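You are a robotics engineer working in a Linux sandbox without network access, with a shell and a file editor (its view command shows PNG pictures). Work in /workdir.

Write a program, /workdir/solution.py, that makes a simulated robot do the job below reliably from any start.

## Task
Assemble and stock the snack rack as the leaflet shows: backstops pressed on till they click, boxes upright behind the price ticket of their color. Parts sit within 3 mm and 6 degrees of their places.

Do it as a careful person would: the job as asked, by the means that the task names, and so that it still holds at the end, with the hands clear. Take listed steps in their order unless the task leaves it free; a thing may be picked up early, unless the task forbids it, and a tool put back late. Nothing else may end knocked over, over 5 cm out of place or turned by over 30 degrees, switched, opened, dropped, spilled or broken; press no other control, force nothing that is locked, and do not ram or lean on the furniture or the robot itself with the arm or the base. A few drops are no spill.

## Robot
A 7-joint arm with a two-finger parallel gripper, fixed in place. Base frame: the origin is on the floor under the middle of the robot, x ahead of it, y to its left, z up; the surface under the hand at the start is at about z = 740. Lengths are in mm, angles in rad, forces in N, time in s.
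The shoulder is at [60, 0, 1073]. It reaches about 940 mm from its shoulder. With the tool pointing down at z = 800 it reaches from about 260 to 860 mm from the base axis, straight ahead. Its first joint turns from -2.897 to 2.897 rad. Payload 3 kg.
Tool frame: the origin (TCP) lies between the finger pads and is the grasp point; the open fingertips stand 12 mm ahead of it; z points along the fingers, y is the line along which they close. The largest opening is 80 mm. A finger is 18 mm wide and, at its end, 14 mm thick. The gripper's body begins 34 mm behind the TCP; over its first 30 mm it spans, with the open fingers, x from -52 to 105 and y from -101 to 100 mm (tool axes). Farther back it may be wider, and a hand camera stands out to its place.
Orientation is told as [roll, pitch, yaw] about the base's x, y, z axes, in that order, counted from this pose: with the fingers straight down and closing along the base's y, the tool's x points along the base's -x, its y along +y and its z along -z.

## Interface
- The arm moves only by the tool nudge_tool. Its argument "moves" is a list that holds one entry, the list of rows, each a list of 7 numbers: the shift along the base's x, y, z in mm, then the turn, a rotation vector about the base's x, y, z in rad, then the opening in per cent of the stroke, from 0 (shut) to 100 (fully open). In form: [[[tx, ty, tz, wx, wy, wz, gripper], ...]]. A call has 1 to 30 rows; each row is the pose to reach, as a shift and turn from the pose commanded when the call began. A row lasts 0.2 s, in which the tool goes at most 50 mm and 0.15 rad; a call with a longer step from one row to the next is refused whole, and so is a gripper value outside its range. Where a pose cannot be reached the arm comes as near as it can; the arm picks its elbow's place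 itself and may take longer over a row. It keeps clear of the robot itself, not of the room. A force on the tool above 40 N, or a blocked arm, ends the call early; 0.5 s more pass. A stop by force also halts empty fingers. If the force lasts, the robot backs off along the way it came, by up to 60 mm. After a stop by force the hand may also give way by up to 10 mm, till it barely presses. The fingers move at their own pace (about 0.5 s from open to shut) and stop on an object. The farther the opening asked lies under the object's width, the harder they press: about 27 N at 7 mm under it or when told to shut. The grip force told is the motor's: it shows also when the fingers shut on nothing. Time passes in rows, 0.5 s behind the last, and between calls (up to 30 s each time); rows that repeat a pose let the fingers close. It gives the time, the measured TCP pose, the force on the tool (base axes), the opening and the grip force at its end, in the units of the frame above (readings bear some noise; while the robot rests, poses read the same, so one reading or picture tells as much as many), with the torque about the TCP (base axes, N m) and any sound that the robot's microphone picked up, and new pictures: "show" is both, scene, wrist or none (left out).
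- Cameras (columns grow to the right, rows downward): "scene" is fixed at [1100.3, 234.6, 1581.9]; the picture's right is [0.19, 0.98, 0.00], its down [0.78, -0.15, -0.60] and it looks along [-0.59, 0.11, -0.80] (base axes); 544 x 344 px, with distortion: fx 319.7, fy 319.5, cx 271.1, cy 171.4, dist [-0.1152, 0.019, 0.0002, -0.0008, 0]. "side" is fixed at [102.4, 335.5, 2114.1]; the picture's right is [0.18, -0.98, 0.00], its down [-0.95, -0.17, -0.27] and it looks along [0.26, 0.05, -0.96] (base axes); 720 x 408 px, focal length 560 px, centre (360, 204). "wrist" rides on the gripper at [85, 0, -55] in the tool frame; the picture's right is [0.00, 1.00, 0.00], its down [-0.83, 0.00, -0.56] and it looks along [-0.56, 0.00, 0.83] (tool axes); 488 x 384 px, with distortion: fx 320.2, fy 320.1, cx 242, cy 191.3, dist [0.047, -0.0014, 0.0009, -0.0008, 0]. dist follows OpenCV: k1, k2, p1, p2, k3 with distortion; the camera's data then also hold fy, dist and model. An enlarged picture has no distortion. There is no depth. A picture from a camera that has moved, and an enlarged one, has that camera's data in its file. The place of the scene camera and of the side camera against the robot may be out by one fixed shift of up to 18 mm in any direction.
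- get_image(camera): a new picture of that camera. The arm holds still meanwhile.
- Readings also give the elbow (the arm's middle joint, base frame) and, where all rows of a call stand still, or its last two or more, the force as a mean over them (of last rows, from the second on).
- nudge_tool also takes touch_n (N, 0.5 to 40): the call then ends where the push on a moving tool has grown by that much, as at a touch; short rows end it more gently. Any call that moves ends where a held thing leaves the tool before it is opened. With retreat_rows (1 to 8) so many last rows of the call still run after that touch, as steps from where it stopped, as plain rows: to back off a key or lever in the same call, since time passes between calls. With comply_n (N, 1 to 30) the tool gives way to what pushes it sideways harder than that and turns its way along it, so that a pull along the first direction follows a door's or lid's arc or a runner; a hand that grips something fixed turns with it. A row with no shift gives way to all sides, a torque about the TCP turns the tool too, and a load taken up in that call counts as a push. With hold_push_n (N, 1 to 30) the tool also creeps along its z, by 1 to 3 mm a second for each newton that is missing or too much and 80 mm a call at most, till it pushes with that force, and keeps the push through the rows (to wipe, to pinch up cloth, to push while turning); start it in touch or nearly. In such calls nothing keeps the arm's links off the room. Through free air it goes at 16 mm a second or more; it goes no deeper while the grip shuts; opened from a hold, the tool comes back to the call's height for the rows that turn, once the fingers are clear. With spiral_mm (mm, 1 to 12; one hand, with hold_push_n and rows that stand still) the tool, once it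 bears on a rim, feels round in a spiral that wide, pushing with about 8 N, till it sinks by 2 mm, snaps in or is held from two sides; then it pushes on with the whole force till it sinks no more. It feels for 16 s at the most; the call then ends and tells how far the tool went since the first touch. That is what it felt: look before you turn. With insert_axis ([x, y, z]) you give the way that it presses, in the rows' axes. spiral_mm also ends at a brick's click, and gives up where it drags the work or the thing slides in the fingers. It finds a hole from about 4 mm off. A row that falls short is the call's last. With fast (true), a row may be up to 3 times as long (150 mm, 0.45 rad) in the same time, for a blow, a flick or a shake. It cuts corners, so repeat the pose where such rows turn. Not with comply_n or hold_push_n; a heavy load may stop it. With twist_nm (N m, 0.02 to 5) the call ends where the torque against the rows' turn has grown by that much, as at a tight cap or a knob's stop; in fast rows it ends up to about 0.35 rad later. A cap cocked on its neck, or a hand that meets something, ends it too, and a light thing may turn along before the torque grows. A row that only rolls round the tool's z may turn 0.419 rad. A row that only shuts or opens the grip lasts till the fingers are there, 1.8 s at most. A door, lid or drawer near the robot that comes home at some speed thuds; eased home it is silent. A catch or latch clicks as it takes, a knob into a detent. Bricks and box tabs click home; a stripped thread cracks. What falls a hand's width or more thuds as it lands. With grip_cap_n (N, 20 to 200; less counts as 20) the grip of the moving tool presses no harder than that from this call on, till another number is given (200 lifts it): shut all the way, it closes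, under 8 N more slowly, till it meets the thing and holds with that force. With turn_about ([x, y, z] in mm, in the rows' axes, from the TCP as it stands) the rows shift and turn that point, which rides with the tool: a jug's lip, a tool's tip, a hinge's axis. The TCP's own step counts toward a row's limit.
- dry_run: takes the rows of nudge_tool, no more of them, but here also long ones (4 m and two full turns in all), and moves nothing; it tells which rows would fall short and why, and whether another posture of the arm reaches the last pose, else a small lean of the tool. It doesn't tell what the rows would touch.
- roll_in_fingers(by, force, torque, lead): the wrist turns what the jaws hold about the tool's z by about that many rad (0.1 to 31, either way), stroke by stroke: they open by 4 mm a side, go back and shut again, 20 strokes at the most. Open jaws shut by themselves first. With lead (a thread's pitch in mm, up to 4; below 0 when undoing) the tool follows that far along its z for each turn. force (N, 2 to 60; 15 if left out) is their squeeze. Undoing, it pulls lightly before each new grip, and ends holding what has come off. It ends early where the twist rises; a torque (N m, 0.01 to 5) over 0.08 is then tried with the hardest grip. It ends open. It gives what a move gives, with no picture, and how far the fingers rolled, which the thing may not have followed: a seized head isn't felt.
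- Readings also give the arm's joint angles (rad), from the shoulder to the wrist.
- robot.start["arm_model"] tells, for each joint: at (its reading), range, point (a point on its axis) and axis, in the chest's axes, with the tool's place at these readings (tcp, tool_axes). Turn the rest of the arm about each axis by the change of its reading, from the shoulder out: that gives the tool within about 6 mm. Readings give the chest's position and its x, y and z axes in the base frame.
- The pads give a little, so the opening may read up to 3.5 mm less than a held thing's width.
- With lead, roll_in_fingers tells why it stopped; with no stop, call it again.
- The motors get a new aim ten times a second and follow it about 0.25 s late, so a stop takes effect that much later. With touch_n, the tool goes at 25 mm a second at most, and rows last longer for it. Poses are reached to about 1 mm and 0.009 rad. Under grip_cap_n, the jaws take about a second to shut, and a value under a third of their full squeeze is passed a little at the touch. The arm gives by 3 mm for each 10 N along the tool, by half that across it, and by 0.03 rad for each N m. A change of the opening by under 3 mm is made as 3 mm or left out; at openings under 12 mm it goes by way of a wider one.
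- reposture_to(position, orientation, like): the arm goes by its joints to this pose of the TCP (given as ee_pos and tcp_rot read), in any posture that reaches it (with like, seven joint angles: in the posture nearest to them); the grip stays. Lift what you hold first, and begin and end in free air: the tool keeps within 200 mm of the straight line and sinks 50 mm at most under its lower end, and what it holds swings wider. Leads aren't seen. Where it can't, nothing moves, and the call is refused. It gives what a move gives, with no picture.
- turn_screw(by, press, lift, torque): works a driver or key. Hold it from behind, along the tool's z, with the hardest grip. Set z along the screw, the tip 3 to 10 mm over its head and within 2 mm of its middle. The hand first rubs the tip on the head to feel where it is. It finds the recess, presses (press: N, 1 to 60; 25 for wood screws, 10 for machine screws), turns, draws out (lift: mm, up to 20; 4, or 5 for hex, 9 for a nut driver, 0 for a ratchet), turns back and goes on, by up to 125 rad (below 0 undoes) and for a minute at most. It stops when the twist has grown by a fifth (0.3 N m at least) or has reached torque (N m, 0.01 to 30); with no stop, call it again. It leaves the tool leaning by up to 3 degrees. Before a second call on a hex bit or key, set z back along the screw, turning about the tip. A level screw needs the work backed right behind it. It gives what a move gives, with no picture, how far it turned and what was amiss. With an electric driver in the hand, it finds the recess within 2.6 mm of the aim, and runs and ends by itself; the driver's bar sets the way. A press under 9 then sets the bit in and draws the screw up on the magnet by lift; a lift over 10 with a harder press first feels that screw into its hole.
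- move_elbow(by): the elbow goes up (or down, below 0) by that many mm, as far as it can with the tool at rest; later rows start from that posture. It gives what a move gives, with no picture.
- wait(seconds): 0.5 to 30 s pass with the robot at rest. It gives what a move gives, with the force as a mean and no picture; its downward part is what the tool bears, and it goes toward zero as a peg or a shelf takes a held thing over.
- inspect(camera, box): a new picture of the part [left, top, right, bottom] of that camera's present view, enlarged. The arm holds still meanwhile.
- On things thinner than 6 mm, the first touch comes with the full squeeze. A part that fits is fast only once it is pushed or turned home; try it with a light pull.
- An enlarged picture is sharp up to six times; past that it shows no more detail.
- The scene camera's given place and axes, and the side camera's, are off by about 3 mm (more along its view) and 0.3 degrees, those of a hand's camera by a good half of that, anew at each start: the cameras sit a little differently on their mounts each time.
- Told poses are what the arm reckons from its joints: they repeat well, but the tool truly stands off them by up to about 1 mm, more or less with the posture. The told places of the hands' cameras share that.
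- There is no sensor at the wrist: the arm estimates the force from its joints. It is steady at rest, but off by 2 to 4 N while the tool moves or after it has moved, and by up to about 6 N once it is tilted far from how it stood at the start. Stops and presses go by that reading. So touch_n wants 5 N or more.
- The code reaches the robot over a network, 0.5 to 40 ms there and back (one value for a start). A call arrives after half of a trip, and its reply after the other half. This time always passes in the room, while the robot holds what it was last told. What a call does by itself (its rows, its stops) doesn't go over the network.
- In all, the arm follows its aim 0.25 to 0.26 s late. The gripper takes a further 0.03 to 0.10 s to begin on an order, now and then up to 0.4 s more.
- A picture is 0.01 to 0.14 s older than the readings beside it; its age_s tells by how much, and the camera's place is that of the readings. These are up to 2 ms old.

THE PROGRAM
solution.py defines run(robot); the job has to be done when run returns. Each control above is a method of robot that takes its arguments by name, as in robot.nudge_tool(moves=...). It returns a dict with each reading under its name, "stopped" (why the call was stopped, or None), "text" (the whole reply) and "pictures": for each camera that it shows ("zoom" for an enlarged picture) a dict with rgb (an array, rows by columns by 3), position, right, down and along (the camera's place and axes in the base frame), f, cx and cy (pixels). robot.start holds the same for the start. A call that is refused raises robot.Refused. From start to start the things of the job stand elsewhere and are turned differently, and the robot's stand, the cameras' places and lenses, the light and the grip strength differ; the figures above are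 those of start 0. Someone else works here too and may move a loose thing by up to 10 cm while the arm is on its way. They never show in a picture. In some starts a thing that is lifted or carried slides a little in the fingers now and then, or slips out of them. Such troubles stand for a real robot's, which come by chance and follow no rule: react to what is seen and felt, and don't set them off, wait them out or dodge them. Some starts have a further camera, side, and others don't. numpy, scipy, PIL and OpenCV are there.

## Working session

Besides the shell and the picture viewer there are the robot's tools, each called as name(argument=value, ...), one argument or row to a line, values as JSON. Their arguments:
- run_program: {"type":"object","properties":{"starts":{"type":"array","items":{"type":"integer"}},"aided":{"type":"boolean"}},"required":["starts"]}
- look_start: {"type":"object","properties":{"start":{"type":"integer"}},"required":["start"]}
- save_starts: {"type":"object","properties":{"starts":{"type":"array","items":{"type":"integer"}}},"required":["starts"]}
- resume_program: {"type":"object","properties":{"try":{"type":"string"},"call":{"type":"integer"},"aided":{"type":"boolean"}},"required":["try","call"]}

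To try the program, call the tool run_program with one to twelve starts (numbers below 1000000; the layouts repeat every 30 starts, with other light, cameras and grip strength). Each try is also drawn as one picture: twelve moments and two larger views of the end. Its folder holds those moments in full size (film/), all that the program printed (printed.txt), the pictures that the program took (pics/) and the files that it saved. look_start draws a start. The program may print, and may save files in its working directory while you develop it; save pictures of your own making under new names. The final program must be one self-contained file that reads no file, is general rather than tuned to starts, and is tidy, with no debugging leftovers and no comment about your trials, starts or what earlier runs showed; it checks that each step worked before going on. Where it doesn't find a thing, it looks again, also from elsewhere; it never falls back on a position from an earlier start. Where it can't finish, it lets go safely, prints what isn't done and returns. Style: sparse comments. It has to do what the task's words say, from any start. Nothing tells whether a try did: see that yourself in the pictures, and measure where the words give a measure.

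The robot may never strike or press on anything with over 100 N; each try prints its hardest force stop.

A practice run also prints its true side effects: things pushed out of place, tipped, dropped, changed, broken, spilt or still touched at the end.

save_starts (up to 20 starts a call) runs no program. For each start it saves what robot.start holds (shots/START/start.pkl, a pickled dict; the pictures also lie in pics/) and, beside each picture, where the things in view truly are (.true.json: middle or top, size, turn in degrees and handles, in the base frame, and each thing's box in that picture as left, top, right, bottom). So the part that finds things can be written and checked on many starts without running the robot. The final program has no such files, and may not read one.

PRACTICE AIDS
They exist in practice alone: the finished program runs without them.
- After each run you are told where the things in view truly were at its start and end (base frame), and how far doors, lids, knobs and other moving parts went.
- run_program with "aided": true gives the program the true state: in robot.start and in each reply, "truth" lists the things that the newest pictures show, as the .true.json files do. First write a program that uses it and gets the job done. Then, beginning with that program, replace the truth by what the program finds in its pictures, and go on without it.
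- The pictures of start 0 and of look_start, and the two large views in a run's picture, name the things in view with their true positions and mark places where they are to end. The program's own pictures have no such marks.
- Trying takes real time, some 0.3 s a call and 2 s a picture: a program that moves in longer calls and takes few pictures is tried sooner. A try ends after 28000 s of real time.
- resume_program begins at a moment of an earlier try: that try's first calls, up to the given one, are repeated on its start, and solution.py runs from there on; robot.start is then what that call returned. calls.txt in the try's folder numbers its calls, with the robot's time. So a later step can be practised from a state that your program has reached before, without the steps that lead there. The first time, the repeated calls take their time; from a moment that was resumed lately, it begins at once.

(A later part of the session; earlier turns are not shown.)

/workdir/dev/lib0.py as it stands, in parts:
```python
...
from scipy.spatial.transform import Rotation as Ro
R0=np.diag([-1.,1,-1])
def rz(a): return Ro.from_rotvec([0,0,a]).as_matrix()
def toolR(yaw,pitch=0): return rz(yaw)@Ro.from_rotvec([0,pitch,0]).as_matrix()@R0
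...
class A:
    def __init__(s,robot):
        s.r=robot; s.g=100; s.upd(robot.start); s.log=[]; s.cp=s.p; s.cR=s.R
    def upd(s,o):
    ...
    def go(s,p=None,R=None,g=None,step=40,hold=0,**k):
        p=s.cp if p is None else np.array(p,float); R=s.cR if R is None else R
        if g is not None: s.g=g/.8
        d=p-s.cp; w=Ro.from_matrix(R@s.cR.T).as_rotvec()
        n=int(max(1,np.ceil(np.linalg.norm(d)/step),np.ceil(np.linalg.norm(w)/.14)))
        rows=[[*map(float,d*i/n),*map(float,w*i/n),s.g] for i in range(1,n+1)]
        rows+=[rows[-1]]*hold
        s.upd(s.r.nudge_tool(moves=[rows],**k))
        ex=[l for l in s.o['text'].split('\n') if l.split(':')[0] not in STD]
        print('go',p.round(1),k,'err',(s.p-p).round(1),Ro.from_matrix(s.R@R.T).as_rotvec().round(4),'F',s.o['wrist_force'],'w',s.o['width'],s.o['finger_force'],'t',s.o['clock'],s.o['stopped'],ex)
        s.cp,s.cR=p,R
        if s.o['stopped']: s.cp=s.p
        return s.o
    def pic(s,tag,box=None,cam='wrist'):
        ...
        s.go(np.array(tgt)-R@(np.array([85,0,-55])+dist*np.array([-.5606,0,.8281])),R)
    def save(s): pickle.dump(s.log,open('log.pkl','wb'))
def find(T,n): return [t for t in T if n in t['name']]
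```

View /workdir/m.png

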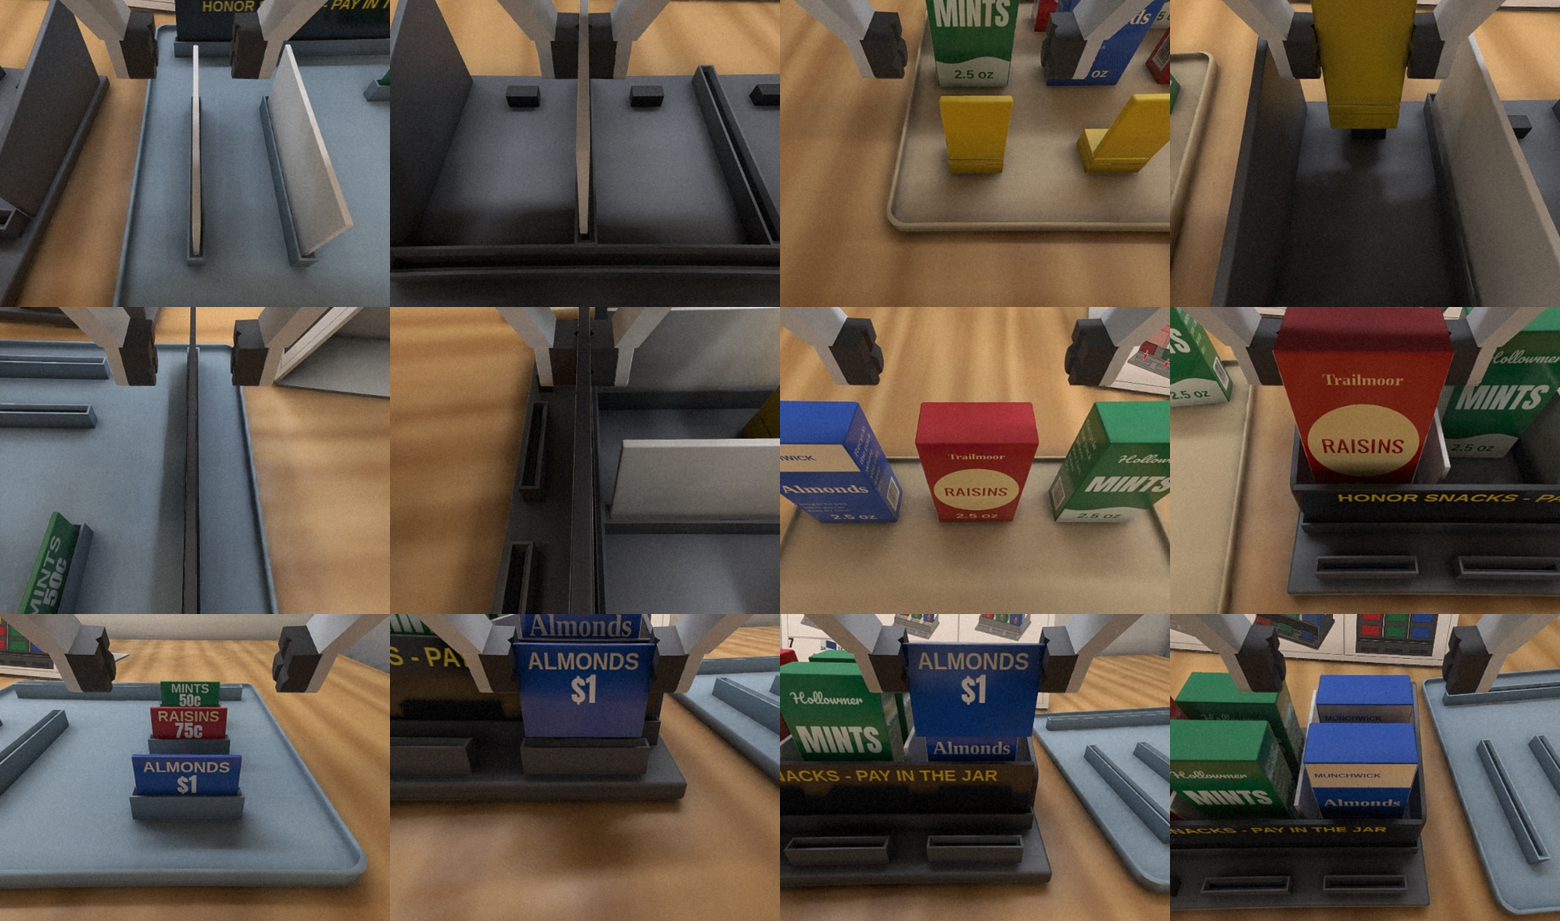

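View /workdir/m2.png

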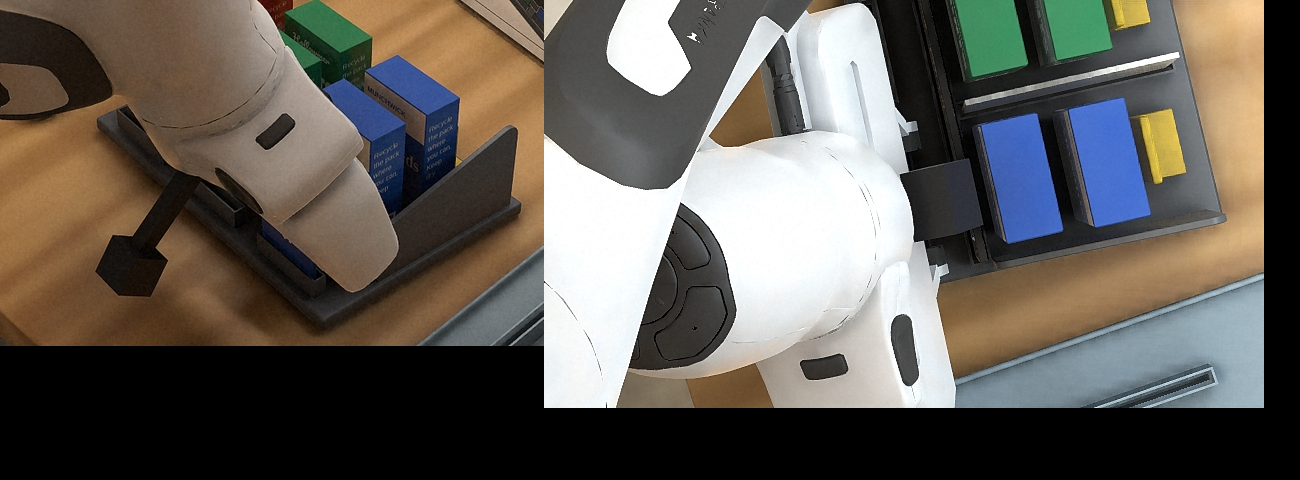

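```bash
cd /workdir; python3 - <<'E'
s=open('dev/lib0.py').read()
s=s.replace("R0=np.diag","LOG=open('log.txt','w')\ndef print(*a): LOG.write(' '.join(map(str,a))+'\\n'); LOG.flush()\nR0=np.diag",1)
s=s.replace("        s.cp,s.cR=p,R\n","        s.cp,s.cR=p,R\n        s.tr.append(dict(tag=s.tag,p=s.p,R=s.R,truth=s.o.get('truth'),w=s.o['width'],ff=s.o['finger_force'],t=s.o['clock'],ex=ex,F=s.o['wrist_force']))\n")
s=s.replace("s.log=[];","s.log=[]; s.tr=[]; s.tag='';").replace("def save(s): ","def save(s): pickle.dump(s.tr,open('tr.pkl','wb')); ")
s+='''
def stretch(p,R):
    W=p-207*R[:,2]-[60,0,1073]; a=W@R[:,2]; return np.hypot(a,np.linalg.norm(W-a*R[:,2])-88)
'''
open('dev/lib0.py','w').write(s)
E
cat > dev/aid1.py <<'E'
def run(robot):
    a=A(robot)
    try: job(a,robot)
    finally: a.save()
def job(a,robot):
    T=robot.start['truth']; Z=np.array([0,0,1.]); K={}
    def now(t):
        c=[u for u in a.o['truth'] if u['name']==t['name']]
        u=min(c,key=lambda u:np.linalg.norm(np.subtract(u['centre'],t['centre']))) if c else t
        return u if np.linalg.norm(np.subtract(u['centre'],t['centre']))<(110 if len(c)==len(find(T,t['name'])) else 40) else t
    b0=find(T,'base')[0]
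    def pose(t,z): return np.array([*t['centre'][:2],z]),rz(np.radians(t['yaw']))
    def move(t,dst,grips,op,gr,rel,press=6):
        h=t['size'][2]; t=now(t); c,Rb=pose(now(b0),740.); s,Rs=pose(t,744.)
        for off,G in grips:
            if max(stretch(s+Rs@off,Rs@G),stretch(c+Rb@(np.array([*dst,8])+off),Rb@G))<703: break
        print('GRIP',t['name'],off,Ro.from_matrix(G@R0).as_euler('xyz').round(2))
        a.tag='to '+t['name']
        for k in range(3):
            s,Rs=pose(t,744.); g=s+Rs@off
            a.go([*g[:2],900],Rs@G,op); a.go(g+45*Z)
            u=now(t)
            if u['centre']==t['centre']: break
            print('MOVED',t,u); t=u
        a.go(g,step=25); a.tag='grip '+t['name']; a.go(g=gr,hold=1); a.tag='lift '+t['name']
        a.go(g+30*Z,step=10); H=740+125+off[2]
        a.go([*g[:2],H]); a.tag='carry '+t['name']
        for k in range(2):
            c,Rb=pose(now(b0),740.); q=c+Rb@(np.array([*dst,8])+off)
            a.go([*q[:2],H],Rb@G)
        a.go(q+22*Z); a.tag='put '+t['name']
        a.go(q-3*Z,step=4,touch_n=6); print('   z above seat',t['name'],a.p[2]-q[2])
        if press>10:
            for k in range(5):
                o=a.go(a.cp-3*Z,step=1.5,hold=1)
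                if 'snap' in o['text'] or o['wrist_force'][2]>30: break
            a.go(q)
        a.tag='free '+t['name']
        a.go(g=rel,hold=1); a.go([*q[:2],900])
    def edge(z,y=0,p0=0): return [(np.array([0,y,z]),toolR(np.pi/2,-p)) for p in np.arange(p0,.6,.03)]
    for t,x in zip(find(T,'divider'),(-40,40)): move(t,(x,18),edge(50),30,0,16)
    for t,x in zip(find(T,'backstop'),(-80,0,80)): move(t,(x,57),edge(48,-9.5),55,0,46,press=30)
    fg=[(0,0,0),(30,0,0),(60,0,0),(60,.15,0),(80,.25,0),(80,.25,.03),(95,.3,.03)]+[(95,.3,l) for l in np.arange(.04,.3,.01)]
    move(find(T,'fence')[0],(0,-46.5),[(np.array([-s,0,46]),Ro.from_rotvec([l,0,0]).as_matrix()@toolR(np.pi,p)) for s,p,l in fg],30,0,16)
    for k,yy in enumerate((23,-19.2)):
        for n,x in zip(('raisins','mints','almonds'),(-80,0,80)): move(find(T,n)[1-k],(x,yy),edge(93),74,55,64)
    for n,x in zip(('blue','red','green'),(80,-80,0)): move(find(T,n+' price')[0],(x,-73.5),edge(32,0,.38),66,47,58)
E
cat dev/lib0.py dev/aid1.py > solution.py
cat > dev/ev.py <<'E'
import sys,pickle,numpy as np
for d in sys.argv[1:]:
    tr=pickle.load(open(d+'/tr.pkl','rb')); print('==',d,len(tr))
    prev=None;rel0=None
    for i,e in enumerate(tr):
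        ph,nm=e['tag'].split(' ',1)
        T=e['truth']
        held=None
        if ph in('grip','lift','carry','put','free'):
            c=[t for t in T if t['name']==nm]
            if c:
                held=min(c,key=lambda t:np.linalg.norm(t['centre']-e['p']));rel=e['R'].T@(held['centre']-e['p'])
                if ph=='grip': rel0=rel
                elif ph in('lift','carry') and rel0 is not None and (np.linalg.norm(rel-rel0)>2.2):
                    print(' ',i,e['tag'],'slid',(rel-rel0).round(1),'tilt',held['tilt'],held['foot_top_z'],'w',e['w'],e['ff']);rel0=rel
        if prev:
            for t in T:
                if t is held: continue
                c=[u for u in prev if u['name']==t['name']]
                if c and len(c)>=len([u for u in T if u['name']==t['name']]):
                    u=min(c,key=lambda u:np.linalg.norm(np.subtract(u['centre'],t['centre'])));dd=np.subtract(t['centre'],u['centre'])
                    if np.linalg.norm(dd)>3: print(' ',i,e['tag'],'moved',t['name'],dd,t['yaw']-u['yaw'],t['tilt'],'dist',round(np.linalg.norm(u['centre']-e['p'])))
        for x in e['ex']:
            if 'as was asked' not in x and 'stops so far' not in x and x!='heard: snap': print(' ',i,e['tag'],x[:150])
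        prev=T
    print('  snaps',sum('heard: snap' in e['ex'] for e in tr))
E
```

```text
(no output)
```

run_program(
  starts=[18,19,12,8,9,0,1,2,4,5,6,7],
  aided=true,
)

```text
start 18: the program ran to its end; ended at 267 s after 198 calls; force stops 0; side effects: none; picture: runs/006_start18/film.png
truly, at the start (base frame, mm): snack rack base middle [600.0, 427.0, 780.0], turned -47.0 degrees; front fence middle [906.0, 277.0, 770.0], turned -43.0 degrees; lane divider middle [745.0, 249.0, 773.0], turned -43.0 degrees; lane divider middle [785.0, 212.0, 773.0], turned -43.0 degrees; red price ticket middle [873.0, 145.0, 762.0], turned -43.0 degrees; green price ticket middle [913.0, 189.0, 762.0], turned -43.0 degrees; blue price ticket middle [832.0, 100.0, 762.0], turned -43.0 degrees; box of raisins middle [445.0, 700.0, 794.0], turned -52.0 degrees; box of raisins middle [438.0, 580.0, 794.0], turned -52.0 degrees; box of mints middle [500.0, 629.0, 794.0], turned -52.0 degrees; box of mints middle [326.0, 722.0, 794.0], turned -52.0 degrees; box of almonds middle [389.0, 771.0, 794.0], turned -52.0 degrees; box of almonds middle [382.0, 651.0, 794.0], turned -52.0 degrees; backstop middle [261.0, 667.0, 776.0], turned -52.0 degrees; backstop middle [315.0, 598.0, 776.0], turned -52.0 degrees; backstop middle [369.0, 529.0, 776.0], turned -52.0 degrees
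truly, at the end (base frame, mm): snack rack base middle [601.0, 427.0, 780.0], turned -47.0 degrees; front fence middle [519.0, 356.0, 748.0], turned -47.0 degrees; lane divider middle [587.0, 469.0, 781.0], turned -47.0 degrees; lane divider middle [641.0, 410.0, 781.0], turned -47.0 degrees; red price ticket middle [493.0, 436.0, 770.0], turned -47.0 degrees; green price ticket middle [928.0, 205.0, 762.0], turned -44.0 degrees; blue price ticket middle [602.0, 319.0, 770.0], turned -47.0 degrees; box of raisins middle [533.0, 473.0, 802.0], turned -47.0 degrees; box of raisins middle [563.0, 500.0, 802.0], turned -47.0 degrees; box of mints middle [584.0, 420.0, 802.0], turned -48.0 degrees; box of mints middle [617.0, 443.0, 802.0], turned -47.0 degrees; box of almonds middle [390.0, 771.0, 794.0], turned -52.0 degrees; box of almonds middle [672.0, 384.0, 802.0], turned -47.0 degrees; backstop middle [588.0, 525.0, 785.0], turned -47.0 degrees; backstop middle [642.0, 466.0, 784.0], turned -47.0 degrees; backstop middle [697.0, 408.0, 784.0], turned -47.0 degrees

start 19: the program ran to its end; ended at 266 s after 197 calls; force stops 0; side effects: none; picture: runs/006_start19/film.png
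truly, at the start (base frame, mm): snack rack base middle [592.0, 427.0, 780.0], turned -46.0 degrees; front fence middle [901.0, 259.0, 770.0], turned -44.0 degrees; lane divider middle [739.0, 234.0, 773.0], turned -44.0 degrees; lane divider middle [778.0, 196.0, 773.0], turned -44.0 degrees; red price ticket middle [865.0, 127.0, 762.0], turned -44.0 degrees; green price ticket middle [906.0, 171.0, 762.0], turned -44.0 degrees; blue price ticket middle [823.0, 84.0, 762.0], turned -44.0 degrees; box of raisins middle [435.0, 704.0, 794.0], turned -50.0 degrees; box of raisins middle [432.0, 584.0, 794.0], turned -50.0 degrees; box of mints middle [493.0, 635.0, 794.0], turned -50.0 degrees; box of mints middle [315.0, 721.0, 794.0], turned -50.0 degrees; box of almonds middle [377.0, 773.0, 794.0], turned -50.0 degrees; box of almonds middle [374.0, 652.0, 794.0], turned -50.0 degrees; backstop middle [252.0, 665.0, 776.0], turned -50.0 degrees; backstop middle [309.0, 598.0, 776.0], turned -50.0 degrees; backstop middle [365.0, 530.0, 776.0], turned -50.0 degrees
truly, at the end (base frame, mm): snack rack base middle [593.0, 428.0, 780.0], turned -45.0 degrees; front fence middle [503.0, 339.0, 742.0], turned -44.0 degrees; lane divider middle [578.0, 469.0, 781.0], turned -45.0 degrees; lane divider middle [634.0, 411.0, 781.0], turned -45.0 degrees; red price ticket middle [485.0, 433.0, 770.0], turned -45.0 degrees; green price ticket middle [540.0, 376.0, 770.0], turned -45.0 degrees; blue price ticket middle [597.0, 319.0, 770.0], turned -45.0 degrees; box of raisins middle [523.0, 471.0, 802.0], turned -45.0 degrees; box of raisins middle [552.0, 500.0, 802.0], turned -45.0 degrees; box of mints middle [579.0, 415.0, 802.0], turned -45.0 degrees; box of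 mints middle [609.0, 444.0, 802.0], turned -45.0 degrees; box of almonds middle [635.0, 357.0, 802.0], turned -45.0 degrees; box of almonds middle [665.0, 388.0, 802.0], turned -45.0 degrees; backstop middle [577.0, 525.0, 784.0], turned -46.0 degrees; backstop middle [633.0, 468.0, 784.0], turned -45.0 degrees; backstop middle [690.0, 411.0, 785.0], turned -46.0 degrees

start 12: the program ran to its end; ended at 265 s after 197 calls; force stops 0; side effects: none; picture: runs/006_start12/film.png
truly, at the start (base frame, mm): snack rack base middle [635.0, 387.0, 780.0], turned -50.0 degrees; front fence middle [910.0, 222.0, 770.0], turned -42.0 degrees; lane divider middle [748.0, 192.0, 773.0], turned -42.0 degrees; lane divider middle [789.0, 155.0, 773.0], turned -42.0 degrees; red price ticket middle [878.0, 89.0, 762.0], turned -42.0 degrees; green price ticket middle [918.0, 134.0, 762.0], turned -42.0 degrees; blue price ticket middle [838.0, 44.0, 762.0], turned -42.0 degrees; box of raisins middle [454.0, 638.0, 794.0], turned -41.0 degrees; box of raisins middle [469.0, 518.0, 794.0], turned -41.0 degrees; box of mints middle [522.0, 578.0, 794.0], turned -41.0 degrees; box of mints middle [334.0, 637.0, 794.0], turned -41.0 degrees; box of almonds middle [387.0, 697.0, 794.0], turned -41.0 degrees; box of almonds middle [401.0, 578.0, 794.0], turned -41.0 degrees; backstop middle [279.0, 572.0, 776.0], turned -41.0 degrees; backstop middle [345.0, 514.0, 776.0], turned -41.0 degrees; backstop middle [411.0, 456.0, 776.0], turned -41.0 degrees
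truly, at the end (base frame, mm): snack rack base middle [636.0, 388.0, 780.0], turned -50.0 degrees; front fence middle [583.0, 343.0, 768.0], turned -50.0 degrees; lane divider middle [623.0, 430.0, 781.0], turned -49.0 degrees; lane divider middle [674.0, 370.0, 781.0], turned -50.0 degrees; red price ticket middle [527.0, 402.0, 788.0], turned -50.0 degrees; green price ticket middle [579.0, 341.0, 788.0], turned -50.0 degrees; blue price ticket middle [631.0, 280.0, 788.0], turned -50.0 degrees; box of raisins middle [570.0, 437.0, 802.0], turned -50.0 degrees; box of raisins middle [600.0, 468.0, 802.0], turned -49.0 degrees; box of mints middle [622.0, 376.0, 802.0], turned -50.0 degrees; box of mints middle [334.0, 638.0, 794.0], turned -41.0 degrees; box of almonds middle [672.0, 314.0, 802.0], turned -50.0 degrees; box of almonds middle [705.0, 342.0, 802.0], turned -50.0 degrees; backstop middle [627.0, 486.0, 785.0], turned -49.0 degrees; backstop middle [679.0, 425.0, 784.0], turned -50.0 degrees; backstop middle [731.0, 364.0, 784.0], turned -50.0 degrees

start 8: the program ran to its end; ended at 270 s after 197 calls; force stops 0; side effects: none; picture: runs/006_start8/film.png
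truly, at the start (base frame, mm): snack rack base middle [572.0, 453.0, 780.0], turned -50.0 degrees; front fence middle [849.0, 309.0, 770.0], turned -34.0 degrees; lane divider middle [693.0, 257.0, 773.0], turned -34.0 degrees; lane divider middle [739.0, 226.0, 773.0], turned -34.0 degrees; red price ticket middle [835.0, 173.0, 762.0], turned -34.0 degrees; green price ticket middle [869.0, 223.0, 762.0], turned -34.0 degrees; blue price ticket middle [802.0, 123.0, 762.0], turned -34.0 degrees; box of raisins middle [430.0, 742.0, 794.0], turned -49.0 degrees; box of raisins middle [429.0, 622.0, 794.0], turned -49.0 degrees; box of mints middle [489.0, 674.0, 794.0], turned -49.0 degrees; box of mints middle [310.0, 757.0, 794.0], turned -49.0 degrees; box of almonds middle [370.0, 810.0, 794.0], turned -49.0 degrees; box of almonds middle [370.0, 689.0, 794.0], turned -49.0 degrees; backstop middle [248.0, 700.0, 776.0], turned -49.0 degrees; backstop middle [306.0, 633.0, 776.0], turned -49.0 degrees; backstop middle [364.0, 567.0, 776.0], turned -49.0 degrees
truly, at the end (base frame, mm): snack rack base middle [572.0, 454.0, 780.0], turned -50.0 degrees; front fence middle [538.0, 425.0, 778.0], turned -50.0 degrees; lane divider middle [560.0, 496.0, 781.0], turned -50.0 degrees; lane divider middle [611.0, 435.0, 781.0], turned -50.0 degrees; red price ticket middle [465.0, 468.0, 770.0], turned -50.0 degrees; green price ticket middle [517.0, 407.0, 770.0], turned -50.0 degrees; blue price ticket middle [568.0, 345.0, 770.0], turned -50.0 degrees; box of raisins middle [506.0, 503.0, 802.0], turned -50.0 degrees; box of raisins middle [537.0, 529.0, 802.0], turned -50.0 degrees; box of mints middle [557.0, 448.0, 802.0], turned -49.0 degrees; box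 of mints middle [590.0, 469.0, 802.0], turned -50.0 degrees; box of almonds middle [609.0, 380.0, 802.0], turned -50.0 degrees; box of almonds middle [641.0, 407.0, 802.0], turned -50.0 degrees; backstop middle [564.0, 551.0, 784.0], turned -50.0 degrees; backstop middle [616.0, 490.0, 784.0], turned -50.0 degrees; backstop middle [668.0, 429.0, 784.0], turned -50.0 degrees

start 9: the program ran to its end; ended at 269 s after 197 calls; force stops 0; side effects: none; picture: runs/006_start9/film.png
truly, at the start (base frame, mm): snack rack base middle [773.0, -63.0, 780.0], turned -91.0 degrees; front fence middle [818.0, -404.0, 770.0], turned -93.0 degrees; lane divider middle [694.0, -297.0, 773.0], turned -93.0 degrees; lane divider middle [691.0, -352.0, 773.0], turned -93.0 degrees; red price ticket middle [695.0, -462.0, 762.0], turned -93.0 degrees; green price ticket middle [755.0, -465.0, 762.0], turned -93.0 degrees; blue price ticket middle [635.0, -459.0, 762.0], turned -93.0 degrees; box of raisins middle [851.0, 234.0, 794.0], turned -88.0 degrees; box of raisins middle [774.0, 141.0, 794.0], turned -88.0 degrees; box of mints middle [854.0, 144.0, 794.0], turned -88.0 degrees; box of mints middle [767.0, 320.0, 794.0], turned -88.0 degrees; box of almonds middle [847.0, 324.0, 794.0], turned -88.0 degrees; box of almonds middle [771.0, 230.0, 794.0], turned -88.0 degrees; backstop middle [682.0, 315.0, 776.0], turned -88.0 degrees; backstop middle [686.0, 227.0, 776.0], turned -88.0 degrees; backstop middle [689.0, 139.0, 776.0], turned -88.0 degrees
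truly, at the end (base frame, mm): snack rack base middle [774.0, -63.0, 780.0], turned -91.0 degrees; front fence middle [704.0, -61.0, 768.0], turned -91.0 degrees; lane divider middle [702.0, -293.0, 773.0], turned -93.0 degrees; lane divider middle [792.0, -103.0, 781.0], turned -91.0 degrees; red price ticket middle [702.0, 19.0, 788.0], turned -90.0 degrees; green price ticket middle [720.0, -61.0, 771.0], turned -91.0 degrees; blue price ticket middle [714.0, -142.0, 771.0], turned -91.0 degrees; box of raisins middle [756.0, 18.0, 802.0], turned -91.0 degrees; box of raisins middle [798.0, 17.0, 802.0], turned -91.0 degrees; box of mints middle [755.0, -61.0, 802.0], turned -91.0 degrees; box of mints middle [797.0, -63.0, 802.0], turned -91.0 degrees; box of almonds middle [754.0, -142.0, 802.0], turned -91.0 degrees; box of almonds middle [795.0, -144.0, 802.0], turned -91.0 degrees; backstop middle [833.0, 16.0, 785.0], turned -91.0 degrees; backstop middle [831.0, -64.0, 784.0], turned -91.0 degrees; backstop middle [830.0, -144.0, 784.0], turned -91.0 degrees

start 0: the program ran to its end; ended at 270 s after 196 calls; force stops 0; side effects: none; picture: runs/006_start0/film.png
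truly, at the start (base frame, mm): snack rack base middle [543.0, 414.0, 780.0], turned -45.0 degrees; front fence middle [810.0, 252.0, 770.0], turned -37.0 degrees; lane divider middle [652.0, 209.0, 773.0], turned -37.0 degrees; lane divider middle [695.0, 176.0, 773.0], turned -37.0 degrees; red price ticket middle [789.0, 117.0, 762.0], turned -37.0 degrees; green price ticket middle [825.0, 165.0, 762.0], turned -37.0 degrees; blue price ticket middle [753.0, 69.0, 762.0], turned -37.0 degrees; box of raisins middle [353.0, 691.0, 794.0], turned -45.0 degrees; box of raisins middle [359.0, 570.0, 794.0], turned -45.0 degrees; box of mints middle [416.0, 627.0, 794.0], turned -45.0 degrees; box of mints middle [232.0, 698.0, 794.0], turned -45.0 degrees; box of almonds middle [289.0, 754.0, 794.0], turned -45.0 degrees; box of almonds middle [296.0, 634.0, 794.0], turned -45.0 degrees; backstop middle [174.0, 636.0, 776.0], turned -45.0 degrees; backstop middle [236.0, 574.0, 776.0], turned -45.0 degrees; backstop middle [298.0, 512.0, 776.0], turned -45.0 degrees
truly, at the end (base frame, mm): snack rack base middle [543.0, 414.0, 780.0], turned -45.0 degrees; front fence middle [511.0, 383.0, 778.0], turned -45.0 degrees; lane divider middle [527.0, 456.0, 781.0], turned -45.0 degrees; lane divider middle [585.0, 399.0, 781.0], turned -45.0 degrees; red price ticket middle [435.0, 420.0, 770.0], turned -45.0 degrees; green price ticket middle [492.0, 363.0, 770.0], turned -45.0 degrees; blue price ticket middle [548.0, 306.0, 770.0], turned -45.0 degrees; box of raisins middle [472.0, 457.0, 802.0], turned -45.0 degrees; box of raisins middle [503.0, 487.0, 802.0], turned -45.0 degrees; box of mints middle [529.0, 400.0, 802.0], turned -45.0 degrees; box of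 mints middle [559.0, 431.0, 802.0], turned -45.0 degrees; box of almonds middle [586.0, 344.0, 802.0], turned -45.0 degrees; box of almonds middle [616.0, 374.0, 802.0], turned -45.0 degrees; backstop middle [527.0, 511.0, 784.0], turned -45.0 degrees; backstop middle [584.0, 455.0, 784.0], turned -45.0 degrees; backstop middle [640.0, 398.0, 784.0], turned -45.0 degrees

start 1: the program ran to its end; ended at 262 s after 198 calls; force stops 0; side effects: none; picture: runs/006_start1/film.png
truly, at the start (base frame, mm): snack rack base middle [562.0, 383.0, 780.0], turned -35.0 degrees; front fence middle [829.0, 177.0, 770.0], turned -50.0 degrees; lane divider middle [665.0, 170.0, 773.0], turned -50.0 degrees; lane divider middle [700.0, 128.0, 773.0], turned -50.0 degrees; red price ticket middle [778.0, 50.0, 762.0], turned -50.0 degrees; green price ticket middle [825.0, 88.0, 762.0], turned -50.0 degrees; blue price ticket middle [732.0, 11.0, 762.0], turned -50.0 degrees; box of raisins middle [377.0, 644.0, 794.0], turned -41.0 degrees; box of raisins middle [393.0, 525.0, 794.0], turned -41.0 degrees; box of mints middle [445.0, 585.0, 794.0], turned -41.0 degrees; box of mints middle [257.0, 643.0, 794.0], turned -41.0 degrees; box of almonds middle [309.0, 703.0, 794.0], turned -41.0 degrees; box of almonds middle [325.0, 584.0, 794.0], turned -41.0 degrees; backstop middle [203.0, 577.0, 776.0], turned -41.0 degrees; backstop middle [269.0, 519.0, 776.0], turned -41.0 degrees; backstop middle [336.0, 462.0, 776.0], turned -41.0 degrees
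truly, at the end (base frame, mm): snack rack base middle [563.0, 384.0, 780.0], turned -35.0 degrees; front fence middle [537.0, 347.0, 778.0], turned -35.0 degrees; lane divider middle [540.0, 422.0, 781.0], turned -35.0 degrees; lane divider middle [607.0, 375.0, 781.0], turned -35.0 degrees; red price ticket middle [455.0, 370.0, 770.0], turned -35.0 degrees; green price ticket middle [521.0, 325.0, 770.0], turned -35.0 degrees; blue price ticket middle [587.0, 279.0, 770.0], turned -35.0 degrees; box of raisins middle [486.0, 413.0, 802.0], turned -35.0 degrees; box of raisins middle [510.0, 448.0, 802.0], turned -35.0 degrees; box of mints middle [552.0, 368.0, 802.0], turned -35.0 degrees; box of mints middle [576.0, 401.0, 802.0], turned -35.0 degrees; box of almonds middle [617.0, 320.0, 802.0], turned -35.0 degrees; box of almonds middle [641.0, 355.0, 802.0], turned -35.0 degrees; backstop middle [529.0, 476.0, 784.0], turned -35.0 degrees; backstop middle [595.0, 431.0, 784.0], turned -35.0 degrees; backstop middle [661.0, 386.0, 785.0], turned -35.0 degrees

start 2: the program ran to its end; ended at 267 s after 196 calls; force stops 0; side effects: none; picture: runs/006_start2/film.png
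truly, at the start (base frame, mm): snack rack base middle [545.0, 272.0, 780.0], turned -43.0 degrees; front fence middle [852.0, 127.0, 770.0], turned -52.0 degrees; lane divider middle [688.0, 127.0, 773.0], turned -52.0 degrees; lane divider middle [721.0, 83.0, 773.0], turned -52.0 degrees; red price ticket middle [796.0, 2.0, 762.0], turned -52.0 degrees; green price ticket middle [844.0, 39.0, 762.0], turned -52.0 degrees; blue price ticket middle [749.0, -35.0, 762.0], turned -52.0 degrees; box of raisins middle [393.0, 566.0, 794.0], turned -48.0 degrees; box of raisins middle [393.0, 446.0, 794.0], turned -48.0 degrees; box of mints middle [453.0, 499.0, 794.0], turned -48.0 degrees; box of mints middle [274.0, 580.0, 794.0], turned -48.0 degrees; box of almonds middle [333.0, 633.0, 794.0], turned -48.0 degrees; box of almonds middle [334.0, 513.0, 794.0], turned -48.0 degrees; backstop middle [212.0, 522.0, 776.0], turned -48.0 degrees; backstop middle [270.0, 456.0, 776.0], turned -48.0 degrees; backstop middle [329.0, 391.0, 776.0], turned -48.0 degrees
truly, at the end (base frame, mm): snack rack base middle [546.0, 272.0, 780.0], turned -43.0 degrees; front fence middle [515.0, 239.0, 778.0], turned -43.0 degrees; lane divider middle [528.0, 314.0, 781.0], turned -43.0 degrees; lane divider middle [586.0, 259.0, 781.0], turned -43.0 degrees; red price ticket middle [438.0, 273.0, 770.0], turned -43.0 degrees; green price ticket middle [496.0, 219.0, 770.0], turned -43.0 degrees; blue price ticket middle [555.0, 164.0, 770.0], turned -43.0 degrees; box of raisins middle [474.0, 312.0, 802.0], turned -43.0 degrees; box of raisins middle [503.0, 340.0, 802.0], turned -44.0 degrees; box of mints middle [532.0, 258.0, 802.0], turned -43.0 degrees; box of mints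 middle [564.0, 285.0, 802.0], turned -42.0 degrees; box of almonds middle [363.0, 469.0, 773.0], turned -50.0 degrees; box of almonds middle [620.0, 233.0, 802.0], turned -43.0 degrees; backstop middle [526.0, 369.0, 784.0], turned -43.0 degrees; backstop middle [584.0, 314.0, 784.0], turned -42.0 degrees; backstop middle [643.0, 260.0, 784.0], turned -42.0 degrees

start 4: the program ran to its end; ended at 265 s after 198 calls; force stops 0; side effects: none; picture: runs/006_start4/film.png
truly, at the start (base frame, mm): snack rack base middle [525.0, 402.0, 780.0], turned -37.0 degrees; front fence middle [813.0, 229.0, 770.0], turned -49.0 degrees; lane divider middle [649.0, 218.0, 773.0], turned -49.0 degrees; lane divider middle [685.0, 177.0, 773.0], turned -49.0 degrees; red price ticket middle [765.0, 101.0, 762.0], turned -49.0 degrees; green price ticket middle [810.0, 140.0, 762.0], turned -49.0 degrees; blue price ticket middle [720.0, 61.0, 762.0], turned -49.0 degrees; box of raisins middle [337.0, 664.0, 794.0], turned -45.0 degrees; box of raisins middle [344.0, 544.0, 794.0], turned -45.0 degrees; box of mints middle [400.0, 600.0, 794.0], turned -45.0 degrees; box of mints middle [217.0, 672.0, 794.0], turned -45.0 degrees; box of almonds middle [273.0, 728.0, 794.0], turned -45.0 degrees; box of almonds middle [280.0, 608.0, 794.0], turned -45.0 degrees; backstop middle [158.0, 610.0, 776.0], turned -45.0 degrees; backstop middle [220.0, 548.0, 776.0], turned -45.0 degrees; backstop middle [282.0, 485.0, 776.0], turned -45.0 degrees
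truly, at the end (base frame, mm): snack rack base middle [526.0, 402.0, 780.0], turned -37.0 degrees; front fence middle [498.0, 367.0, 778.0], turned -37.0 degrees; lane divider middle [505.0, 441.0, 781.0], turned -37.0 degrees; lane divider middle [567.0, 393.0, 781.0], turned -37.0 degrees; red price ticket middle [418.0, 393.0, 770.0], turned -37.0 degrees; green price ticket middle [481.0, 344.0, 770.0], turned -37.0 degrees; blue price ticket middle [545.0, 296.0, 770.0], turned -37.0 degrees; box of raisins middle [451.0, 435.0, 802.0], turned -37.0 degrees; box of raisins middle [475.0, 468.0, 802.0], turned -37.0 degrees; box of mints middle [512.0, 389.0, 802.0], turned -36.0 degrees; box of mints middle [539.0, 420.0, 802.0], turned -37.0 degrees; box of almonds middle [272.0, 728.0, 794.0], turned -45.0 degrees; box of almonds middle [604.0, 372.0, 802.0], turned -37.0 degrees; backstop middle [497.0, 496.0, 784.0], turned -37.0 degrees; backstop middle [560.0, 448.0, 784.0], turned -37.0 degrees; backstop middle [624.0, 399.0, 784.0], turned -37.0 degrees

start 5: the program ran to its end; ended at 259 s after 198 calls; force stops 0; side effects: none; picture: runs/006_start5/film.png
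truly, at the start (base frame, mm): snack rack base middle [617.0, 351.0, 780.0], turned -42.0 degrees; front fence middle [890.0, 198.0, 770.0], turned -40.0 degrees; lane divider middle [730.0, 164.0, 773.0], turned -40.0 degrees; lane divider middle [771.0, 129.0, 773.0], turned -40.0 degrees; red price ticket middle [862.0, 65.0, 762.0], turned -40.0 degrees; green price ticket middle [901.0, 111.0, 762.0], turned -40.0 degrees; blue price ticket middle [823.0, 19.0, 762.0], turned -40.0 degrees; box of raisins middle [452.0, 633.0, 794.0], turned -60.0 degrees; box of raisins middle [428.0, 515.0, 794.0], turned -60.0 degrees; box of mints middle [497.0, 555.0, 794.0], turned -60.0 degrees; box of mints middle [338.0, 671.0, 794.0], turned -60.0 degrees; box of almonds middle [407.0, 711.0, 794.0], turned -60.0 degrees; box of almonds middle [383.0, 593.0, 794.0], turned -60.0 degrees; backstop middle [266.0, 627.0, 776.0], turned -60.0 degrees; backstop middle [309.0, 551.0, 776.0], turned -60.0 degrees; backstop middle [353.0, 474.0, 776.0], turned -60.0 degrees
truly, at the end (base frame, mm): snack rack base middle [618.0, 352.0, 780.0], turned -41.0 degrees; front fence middle [588.0, 318.0, 778.0], turned -41.0 degrees; lane divider middle [600.0, 392.0, 781.0], turned -41.0 degrees; lane divider middle [659.0, 339.0, 781.0], turned -41.0 degrees; red price ticket middle [509.0, 350.0, 770.0], turned -41.0 degrees; green price ticket middle [570.0, 297.0, 770.0], turned -41.0 degrees; blue price ticket middle [630.0, 244.0, 770.0], turned -41.0 degrees; box of raisins middle [545.0, 389.0, 802.0], turned -41.0 degrees; box of raisins middle [573.0, 420.0, 802.0], turned -41.0 degrees; box of mints middle [605.0, 336.0, 802.0], turned -41.0 degrees; box of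 mints middle [633.0, 369.0, 802.0], turned -41.0 degrees; box of almonds middle [666.0, 283.0, 802.0], turned -41.0 degrees; box of almonds middle [694.0, 316.0, 802.0], turned -41.0 degrees; backstop middle [596.0, 447.0, 784.0], turned -41.0 degrees; backstop middle [655.0, 394.0, 784.0], turned -41.0 degrees; backstop middle [715.0, 341.0, 784.0], turned -41.0 degrees

start 6: the program ran to its end; ended at 265 s after 195 calls; force stops 0; side effects: none; picture: runs/006_start6/film.png
truly, at the start (base frame, mm): snack rack base middle [537.0, 346.0, 780.0], turned -45.0 degrees; front fence middle [808.0, 158.0, 770.0], turned -45.0 degrees; lane divider middle [645.0, 137.0, 773.0], turned -45.0 degrees; lane divider middle [684.0, 98.0, 773.0], turned -45.0 degrees; red price ticket middle [768.0, 27.0, 762.0], turned -45.0 degrees; green price ticket middle [811.0, 69.0, 762.0], turned -45.0 degrees; blue price ticket middle [726.0, -15.0, 762.0], turned -45.0 degrees; box of raisins middle [341.0, 601.0, 794.0], turned -40.0 degrees; box of raisins middle [359.0, 482.0, 794.0], turned -40.0 degrees; box of mints middle [410.0, 544.0, 794.0], turned -40.0 degrees; box of mints middle [221.0, 597.0, 794.0], turned -40.0 degrees; box of almonds middle [272.0, 659.0, 794.0], turned -40.0 degrees; box of almonds middle [290.0, 540.0, 794.0], turned -40.0 degrees; backstop middle [168.0, 530.0, 776.0], turned -40.0 degrees; backstop middle [236.0, 474.0, 776.0], turned -40.0 degrees; backstop middle [304.0, 418.0, 776.0], turned -40.0 degrees
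truly, at the end (base frame, mm): snack rack base middle [538.0, 347.0, 780.0], turned -45.0 degrees; front fence middle [506.0, 315.0, 778.0], turned -45.0 degrees; lane divider middle [522.0, 387.0, 781.0], turned -45.0 degrees; lane divider middle [578.0, 332.0, 781.0], turned -45.0 degrees; red price ticket middle [430.0, 351.0, 770.0], turned -45.0 degrees; green price ticket middle [486.0, 295.0, 770.0], turned -45.0 degrees; blue price ticket middle [543.0, 239.0, 770.0], turned -45.0 degrees; box of raisins middle [468.0, 389.0, 802.0], turned -45.0 degrees; box of raisins middle [497.0, 420.0, 802.0], turned -45.0 degrees; box of mints middle [523.0, 333.0, 802.0], turned -45.0 degrees; box of mints middle [555.0, 364.0, 802.0], turned -45.0 degrees; box of almonds middle [581.0, 277.0, 802.0], turned -45.0 degrees; box of almonds middle [610.0, 306.0, 802.0], turned -45.0 degrees; backstop middle [522.0, 443.0, 784.0], turned -45.0 degrees; backstop middle [578.0, 387.0, 784.0], turned -45.0 degrees; backstop middle [635.0, 331.0, 784.0], turned -45.0 degrees

start 7: the program ran to its end; ended at 265 s after 198 calls; force stops 0; side effects: none; picture: runs/006_start7/film.png
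truly, at the start (base frame, mm): snack rack base middle [496.0, 451.0, 780.0], turned -34.0 degrees; front fence middle [767.0, 261.0, 770.0], turned -50.0 degrees; lane divider middle [604.0, 255.0, 773.0], turned -50.0 degrees; lane divider middle [639.0, 213.0, 773.0], turned -50.0 degrees; red price ticket middle [716.0, 134.0, 762.0], turned -50.0 degrees; green price ticket middle [763.0, 172.0, 762.0], turned -50.0 degrees; blue price ticket middle [670.0, 96.0, 762.0], turned -50.0 degrees; box of raisins middle [308.0, 712.0, 794.0], turned -45.0 degrees; box of raisins middle [316.0, 592.0, 794.0], turned -45.0 degrees; box of mints middle [372.0, 648.0, 794.0], turned -45.0 degrees; box of mints middle [188.0, 719.0, 794.0], turned -45.0 degrees; box of almonds middle [245.0, 775.0, 794.0], turned -45.0 degrees; box of almonds middle [252.0, 655.0, 794.0], turned -45.0 degrees; backstop middle [129.0, 657.0, 776.0], turned -45.0 degrees; backstop middle [192.0, 595.0, 776.0], turned -45.0 degrees; backstop middle [254.0, 533.0, 776.0], turned -45.0 degrees
truly, at the end (base frame, mm): snack rack base middle [496.0, 452.0, 780.0], turned -33.0 degrees; front fence middle [471.0, 415.0, 778.0], turned -33.0 degrees; lane divider middle [473.0, 489.0, 781.0], turned -33.0 degrees; lane divider middle [540.0, 445.0, 781.0], turned -33.0 degrees; red price ticket middle [389.0, 436.0, 770.0], turned -33.0 degrees; green price ticket middle [456.0, 391.0, 770.0], turned -33.0 degrees; blue price ticket middle [523.0, 347.0, 770.0], turned -33.0 degrees; box of raisins middle [418.0, 479.0, 802.0], turned -33.0 degrees; box of raisins middle [441.0, 514.0, 802.0], turned -33.0 degrees; box of mints middle [485.0, 436.0, 802.0], turned -33.0 degrees; box of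 mints middle [509.0, 470.0, 802.0], turned -33.0 degrees; box of almonds middle [552.0, 392.0, 802.0], turned -33.0 degrees; box of almonds middle [575.0, 427.0, 802.0], turned -33.0 degrees; backstop middle [461.0, 544.0, 785.0], turned -32.0 degrees; backstop middle [528.0, 500.0, 784.0], turned -33.0 degrees; backstop middle [594.0, 456.0, 784.0], turned -33.0 degrees
```

```bash
cd /workdir
python3 dev/ev.py runs/006_start* | cut -c1-170; grep -H "GRIP front" runs/006*/log.txt | cut -c10-
```

```text
== runs/006_start0 196
  38 put backstop heard: pop
  73 put backstop heard: pop
  snaps 5
== runs/006_start1 198
  77 free backstop moved lane divider [ 3. -2.  0.] 0.0 3 dist 129
  snaps 2
== runs/006_start12 197
  81 lift front fence slid [-2.2 -0.3  3.6] tilt 7 [764.0, 827.0] w 3.8 27.7
  81 lift front fence moved red price ticket [1. 3. 9.] 0.0 5 dist 206
  81 lift front fence moved green price ticket [ 0.  3. 14.] 0.0 5 dist 180
  81 lift front fence moved blue price ticket [1. 2. 3.] 1.0 6 dist 245
  82 lift front fence slid [-1.6 -1.1  2.7] tilt 9 [852.0, 919.0] w 3.8 27.8
  82 lift front fence moved red price ticket [ 2.  4. -9.] 0.0 0 dist 241
  82 lift front fence moved green price ticket [  2.   5. -14.] 0.0 0 dist 215
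  82 lift front fence moved blue price ticket [ 3.  4. -3.] 0.0 0 dist 278
  85 carry front fence slid [ 2.1  0.3 -4. ] tilt 7 [766.0, 823.0] w 3.8 27.7
  105 lift box of mints slid [-1.3 -0.3 30.1] tilt 0 [744.0, 844.0] w 54.9 0.1
  105 lift box of mints stopped in row 3: the held thing left the tool; the commanded pose is now the measured one
  106 lift box of mints slid [ 0.4  1.5 91.2] tilt 0 [744.0, 844.0] w 54.9 0.0
  107 carry box of mints slid [-12.5 217.    0.3] tilt 0 [744.0, 844.0] w 54.9 0.1
  109 carry box of mints slid [ -0.2   0.4 -95.7] tilt 0 [744.0, 844.0] w 54.9 0.0
  111 free box of mints moved box of raisins [-3.  4.  0.] 1.0 0 dist 87
  187 to green price ticket out of reach, approached as far as the arm can: row 2 (row 2: the arm is stretched; short by 9.0 mm and 0.0 rad)
  snaps 2
== runs/006_start18 198
  81 grip front fence moved blue price ticket [0. 4. 0.] -1.0 0 dist 242
  82 lift front fence slid [ 0.2 -2.2 -0.3] tilt 14 [775.0, 827.0] w 3.7 31.8
  82 lift front fence moved red price ticket [ 2.  3. 14.] 0.0 8 dist 205
  82 lift front fence moved green price ticket [ 1.  2. 22.] 0.0 8 dist 179
  82 lift front fence moved blue price ticket [2. 3. 5.] 0.0 9 dist 244
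  83 lift front fence moved red price ticket [ 12.  10. -14.] 1.0 0 dist 236
  83 lift front fence moved green price ticket [ 13.  12. -22.] 1.0 0 dist 210
  83 lift front fence moved blue price ticket [12. 10. -5.] 1.0 0 dist 274
  86 carry front fence slid [ 11.   -1.1 -40.6] tilt 29 [768.0, 907.0] w 4.1 32.0
  154 lift box of almonds slid [ 8.3 -0.7 29.1] tilt 0 [744.0, 844.0] w 54.7 0.0
  154 lift box of almonds stopped in row 3: the held thing left the tool; the commanded pose is now the measured one
  155 lift box of almonds slid [27.  -0.4 86.8] tilt 0 [744.0, 844.0] w 54.7 0.0
  156 carry box of almonds slid [-41.5  -0.2   4.6] tilt 0 [752.0, 852.0] w 54.7 0.0
  158 carry box of almonds slid [-27.8   1.3 -90.1] tilt 0 [752.0, 852.0] w 54.7 0.0
  160 free box of almonds moved box of mints [-3.  6.  0.] -1.0 0 dist 88
  187 to green price ticket out of reach, approached as far as the arm can: row 1 (row 1: the arm is stretched; short by 10.0 mm and 0.0 rad)
  188 to green price ticket out of reach, approached as far as the arm can: row 1 (row 1: the arm is stretched; short by 11.0 mm and 0.0 rad)
  190 lift green price ticket slid [15.4  0.4 25.2] tilt 0 [744.0, 780.0] w 46.6 0.0
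  191 lift green price ticket slid [49.8 -0.  75.1] tilt 0 [744.0, 780.0] w 46.6 0.1
  192 carry green price ticket slid [-133.3 -384.8   90.6] tilt 0 [744.0, 780.0] w 46.6 0.0
  194 carry green price ticket slid [-50.6  -0.5 -78.5] tilt 0 [744.0, 780.0] w 46.6 0.0
  snaps 2
== runs/006_start19 197
  74 put backstop heard: pop
  81 lift front fence slid [-0.1 -2.4  0.4] tilt 9 [773.0, 825.0] w 4.0 38.2
  81 lift front fence moved red price ticket [ 4.  3. 13.] 0.0 8 dist 208
  81 lift front fence moved green price ticket [ 3.  2. 21.] 0.0 8 dist 181
  81 lift front fence moved blue price ticket [4. 3. 5.] 0.0 9 dist 247
  82 lift front fence slid [-1.7 -2.   2.9] tilt 13 [858.0, 916.0] w 4.0 38.3
  82 lift front fence moved red price ticket [  8.  11. -13.] 0.0 0 dist 240
  82 lift front fence moved green price ticket [  8.  12. -21.] 0.0 0 dist 213
  82 lift front fence moved blue price ticket [ 8. 11. -5.] 0.0 0 dist 277
  85 carry front fence slid [ 14.    0.4 -37.9] tilt 24 [768.0, 896.0] w 4.0 38.2
  snaps 3
== runs/006_start2 196
  74 free backstop moved lane divider [ 3. -2.  0.] -1.0 2 dist 125
  152 lift box of almonds slid [ 1.4 -0.2 16.7] tilt 0 [756.0, 857.0] w 57.0 10.2
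  154 carry box of almonds slid [  -8.9 -123.4   95.7] tilt 0 [752.0, 852.0] w 53.7 0.1
  154 carry box of almonds moved box of raisins [-1. -3.  0.] -1.0 0 dist 160
  154 carry box of almonds moved box of mints [ 2. -3.  0.] 1.0 0 dist 162
  154 carry box of almonds moved box of almonds [  60. -172.  -99.] 47.0 57 dist 377
  154 carry box of almonds stopped in row 10: the held thing left the tool; the commanded pose is now the measured one
  155 carry box of almonds slid [-32.2 123.9   0.4] tilt 0 [752.0, 852.0] w 53.7 0.0
  155 carry box of almonds moved box of almonds [-30.   9. -25.] -49.0 90 dist 362
  156 carry box of almonds slid [ -0.5   1.  -94.5] tilt 0 [752.0, 852.0] w 53.7 0.0
  snaps 3
== runs/006_start4 198
  58 free backstop moved lane divider [-3.  2.  0.] 0.0 3 dist 52
  76 free backstop moved lane divider [ 3. -1.  0.] 0.0 0 dist 125
  154 lift box of almonds slid [ 0.5  1.1 30.4] tilt 0 [744.0, 844.0] w 54.8 0.2
  154 lift box of almonds stopped in row 3: the held thing left the tool; the commanded pose is now the measured one
  155 lift box of almonds slid [-0.6  0.3 91.1] tilt 0 [744.0, 844.0] w 54.8 0.1
  156 carry box of almonds slid [-42.5  -1.9  -7.9] tilt 0 [752.0, 852.0] w 54.8 0.0
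  158 carry box of almonds slid [ -0.1   0.5 -95. ] tilt 0 [752.0, 852.0] w 54.8 0.0
  160 free box of almonds moved box of mints [-3.  2.  0.] 1.0 0 dist 87
  182 carry red price ticket slid [ 5.   1.3 17.3] tilt 3 [752.0, 788.0] w 45.8 0.1
  182 carry red price ticket stopped in row 3: the held thing left the tool; the commanded pose is now the measured one
  194 carry green price ticket slid [ 2.2 -0.1  3.6] tilt 0 [766.0, 802.0] w 49.6 17.6
  snaps 3
== runs/006_start5 198
  180 carry red price ticket slid [2.1 0.  4.5] tilt 0 [860.0, 897.0] w 49.3 18.7
  snaps 3
== runs/006_start6 195
  38 put backstop heard: pop
  72 put backstop heard: pop
  snaps 5
== runs/006_start7 198
  snaps 2
== runs/006_start8 197
  159 free box of almonds moved box of mints [-1.  7.  0.] 1.0 0 dist 90
  snaps 3
== runs/006_start9 197
  4 lift lane divider slid [ 0.3  0.1 31. ] tilt 0 [744.0, 802.0] w 0.0 17.4
  4 lift lane divider stopped in row 3: the held thing left the tool; the commanded pose is now the measured one
  5 lift lane divider slid [-0.6  0.6 91. ] tilt 0 [744.0, 802.0] w 0.0 16.6
  6 carry lane divider slid [  93.2 -274.6    3.4] tilt 0 [744.0, 802.0] w 0.0 16.9
  8 carry lane divider slid [  0.9  -1.1 -96.7] tilt 0 [744.0, 802.0] w 0.0 17.3
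  81 lift front fence slid [-2.2 -1.   3.9] tilt 8 [765.0, 828.0] w 4.2 24.1
  81 lift front fence moved lane divider [1. 2. 8.] 0.0 5 dist 135
  81 lift front fence moved red price ticket [3. 1. 9.] 0.0 5 dist 208
  81 lift front fence moved green price ticket [ 3.  1. 14.] 0.0 5 dist 180
  81 lift front fence moved blue price ticket [4. 0. 4.] 0.0 6 dist 246
  82 lift front fence slid [-1.7 -0.8  2. ] tilt 9 [852.0, 918.0] w 4.2 23.9
  82 lift front fence moved lane divider [ 4.  1. -8.] 0.0 0 dist 181
  82 lift front fence moved red price ticket [ 4.  1. -9.] 0.0 0 dist 241
  82 lift front fence moved green price ticket [  4.   1. -14.] 0.0 0 dist 216
  82 lift front fence moved blue price ticket [ 3.  1. -4.] 0.0 0 dist 277
  85 carry front fence slid [ 2.4  0.1 -3.2] tilt 8 [766.0, 824.0] w 4.2 23.9
  snaps 2
start0/log.txt:GRIP front fence [-30   0  46] [0.   0.   3.14]
start1/log.txt:GRIP front fence [-30   0  46] [0.   0.   3.14]
start12/log.txt:GRIP front fence [-95   0  46] [-0.14  0.3   3.1 ]
start18/log.txt:GRIP front fence [-95   0  46] [-0.3   0.29  3.05]
start19/log.txt:GRIP front fence [-95   0  46] [-0.22  0.29  3.08]
start2/log.txt:GRIP front fence [-60   0  46] [0.   0.   3.14]
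start4/log.txt:GRIP front fence [ 0  0 46] [0.   0.   3.14]
start5/log.txt:GRIP front fence [-80   0  46] [0.   0.25 3.14]
start6/log.txt:GRIP front fence [ 0  0 46] [0.   0.   3.14]
start7/log.txt:GRIP front fence [ 0  0 46] [0.   0.   3.14]
start8/log.txt:GRIP front fence [-80   0  46] [0.   0.25 3.14]
start9/log.txt:GRIP front fence [-95   0  46] [-0.14  0.3   3.1 ]
```

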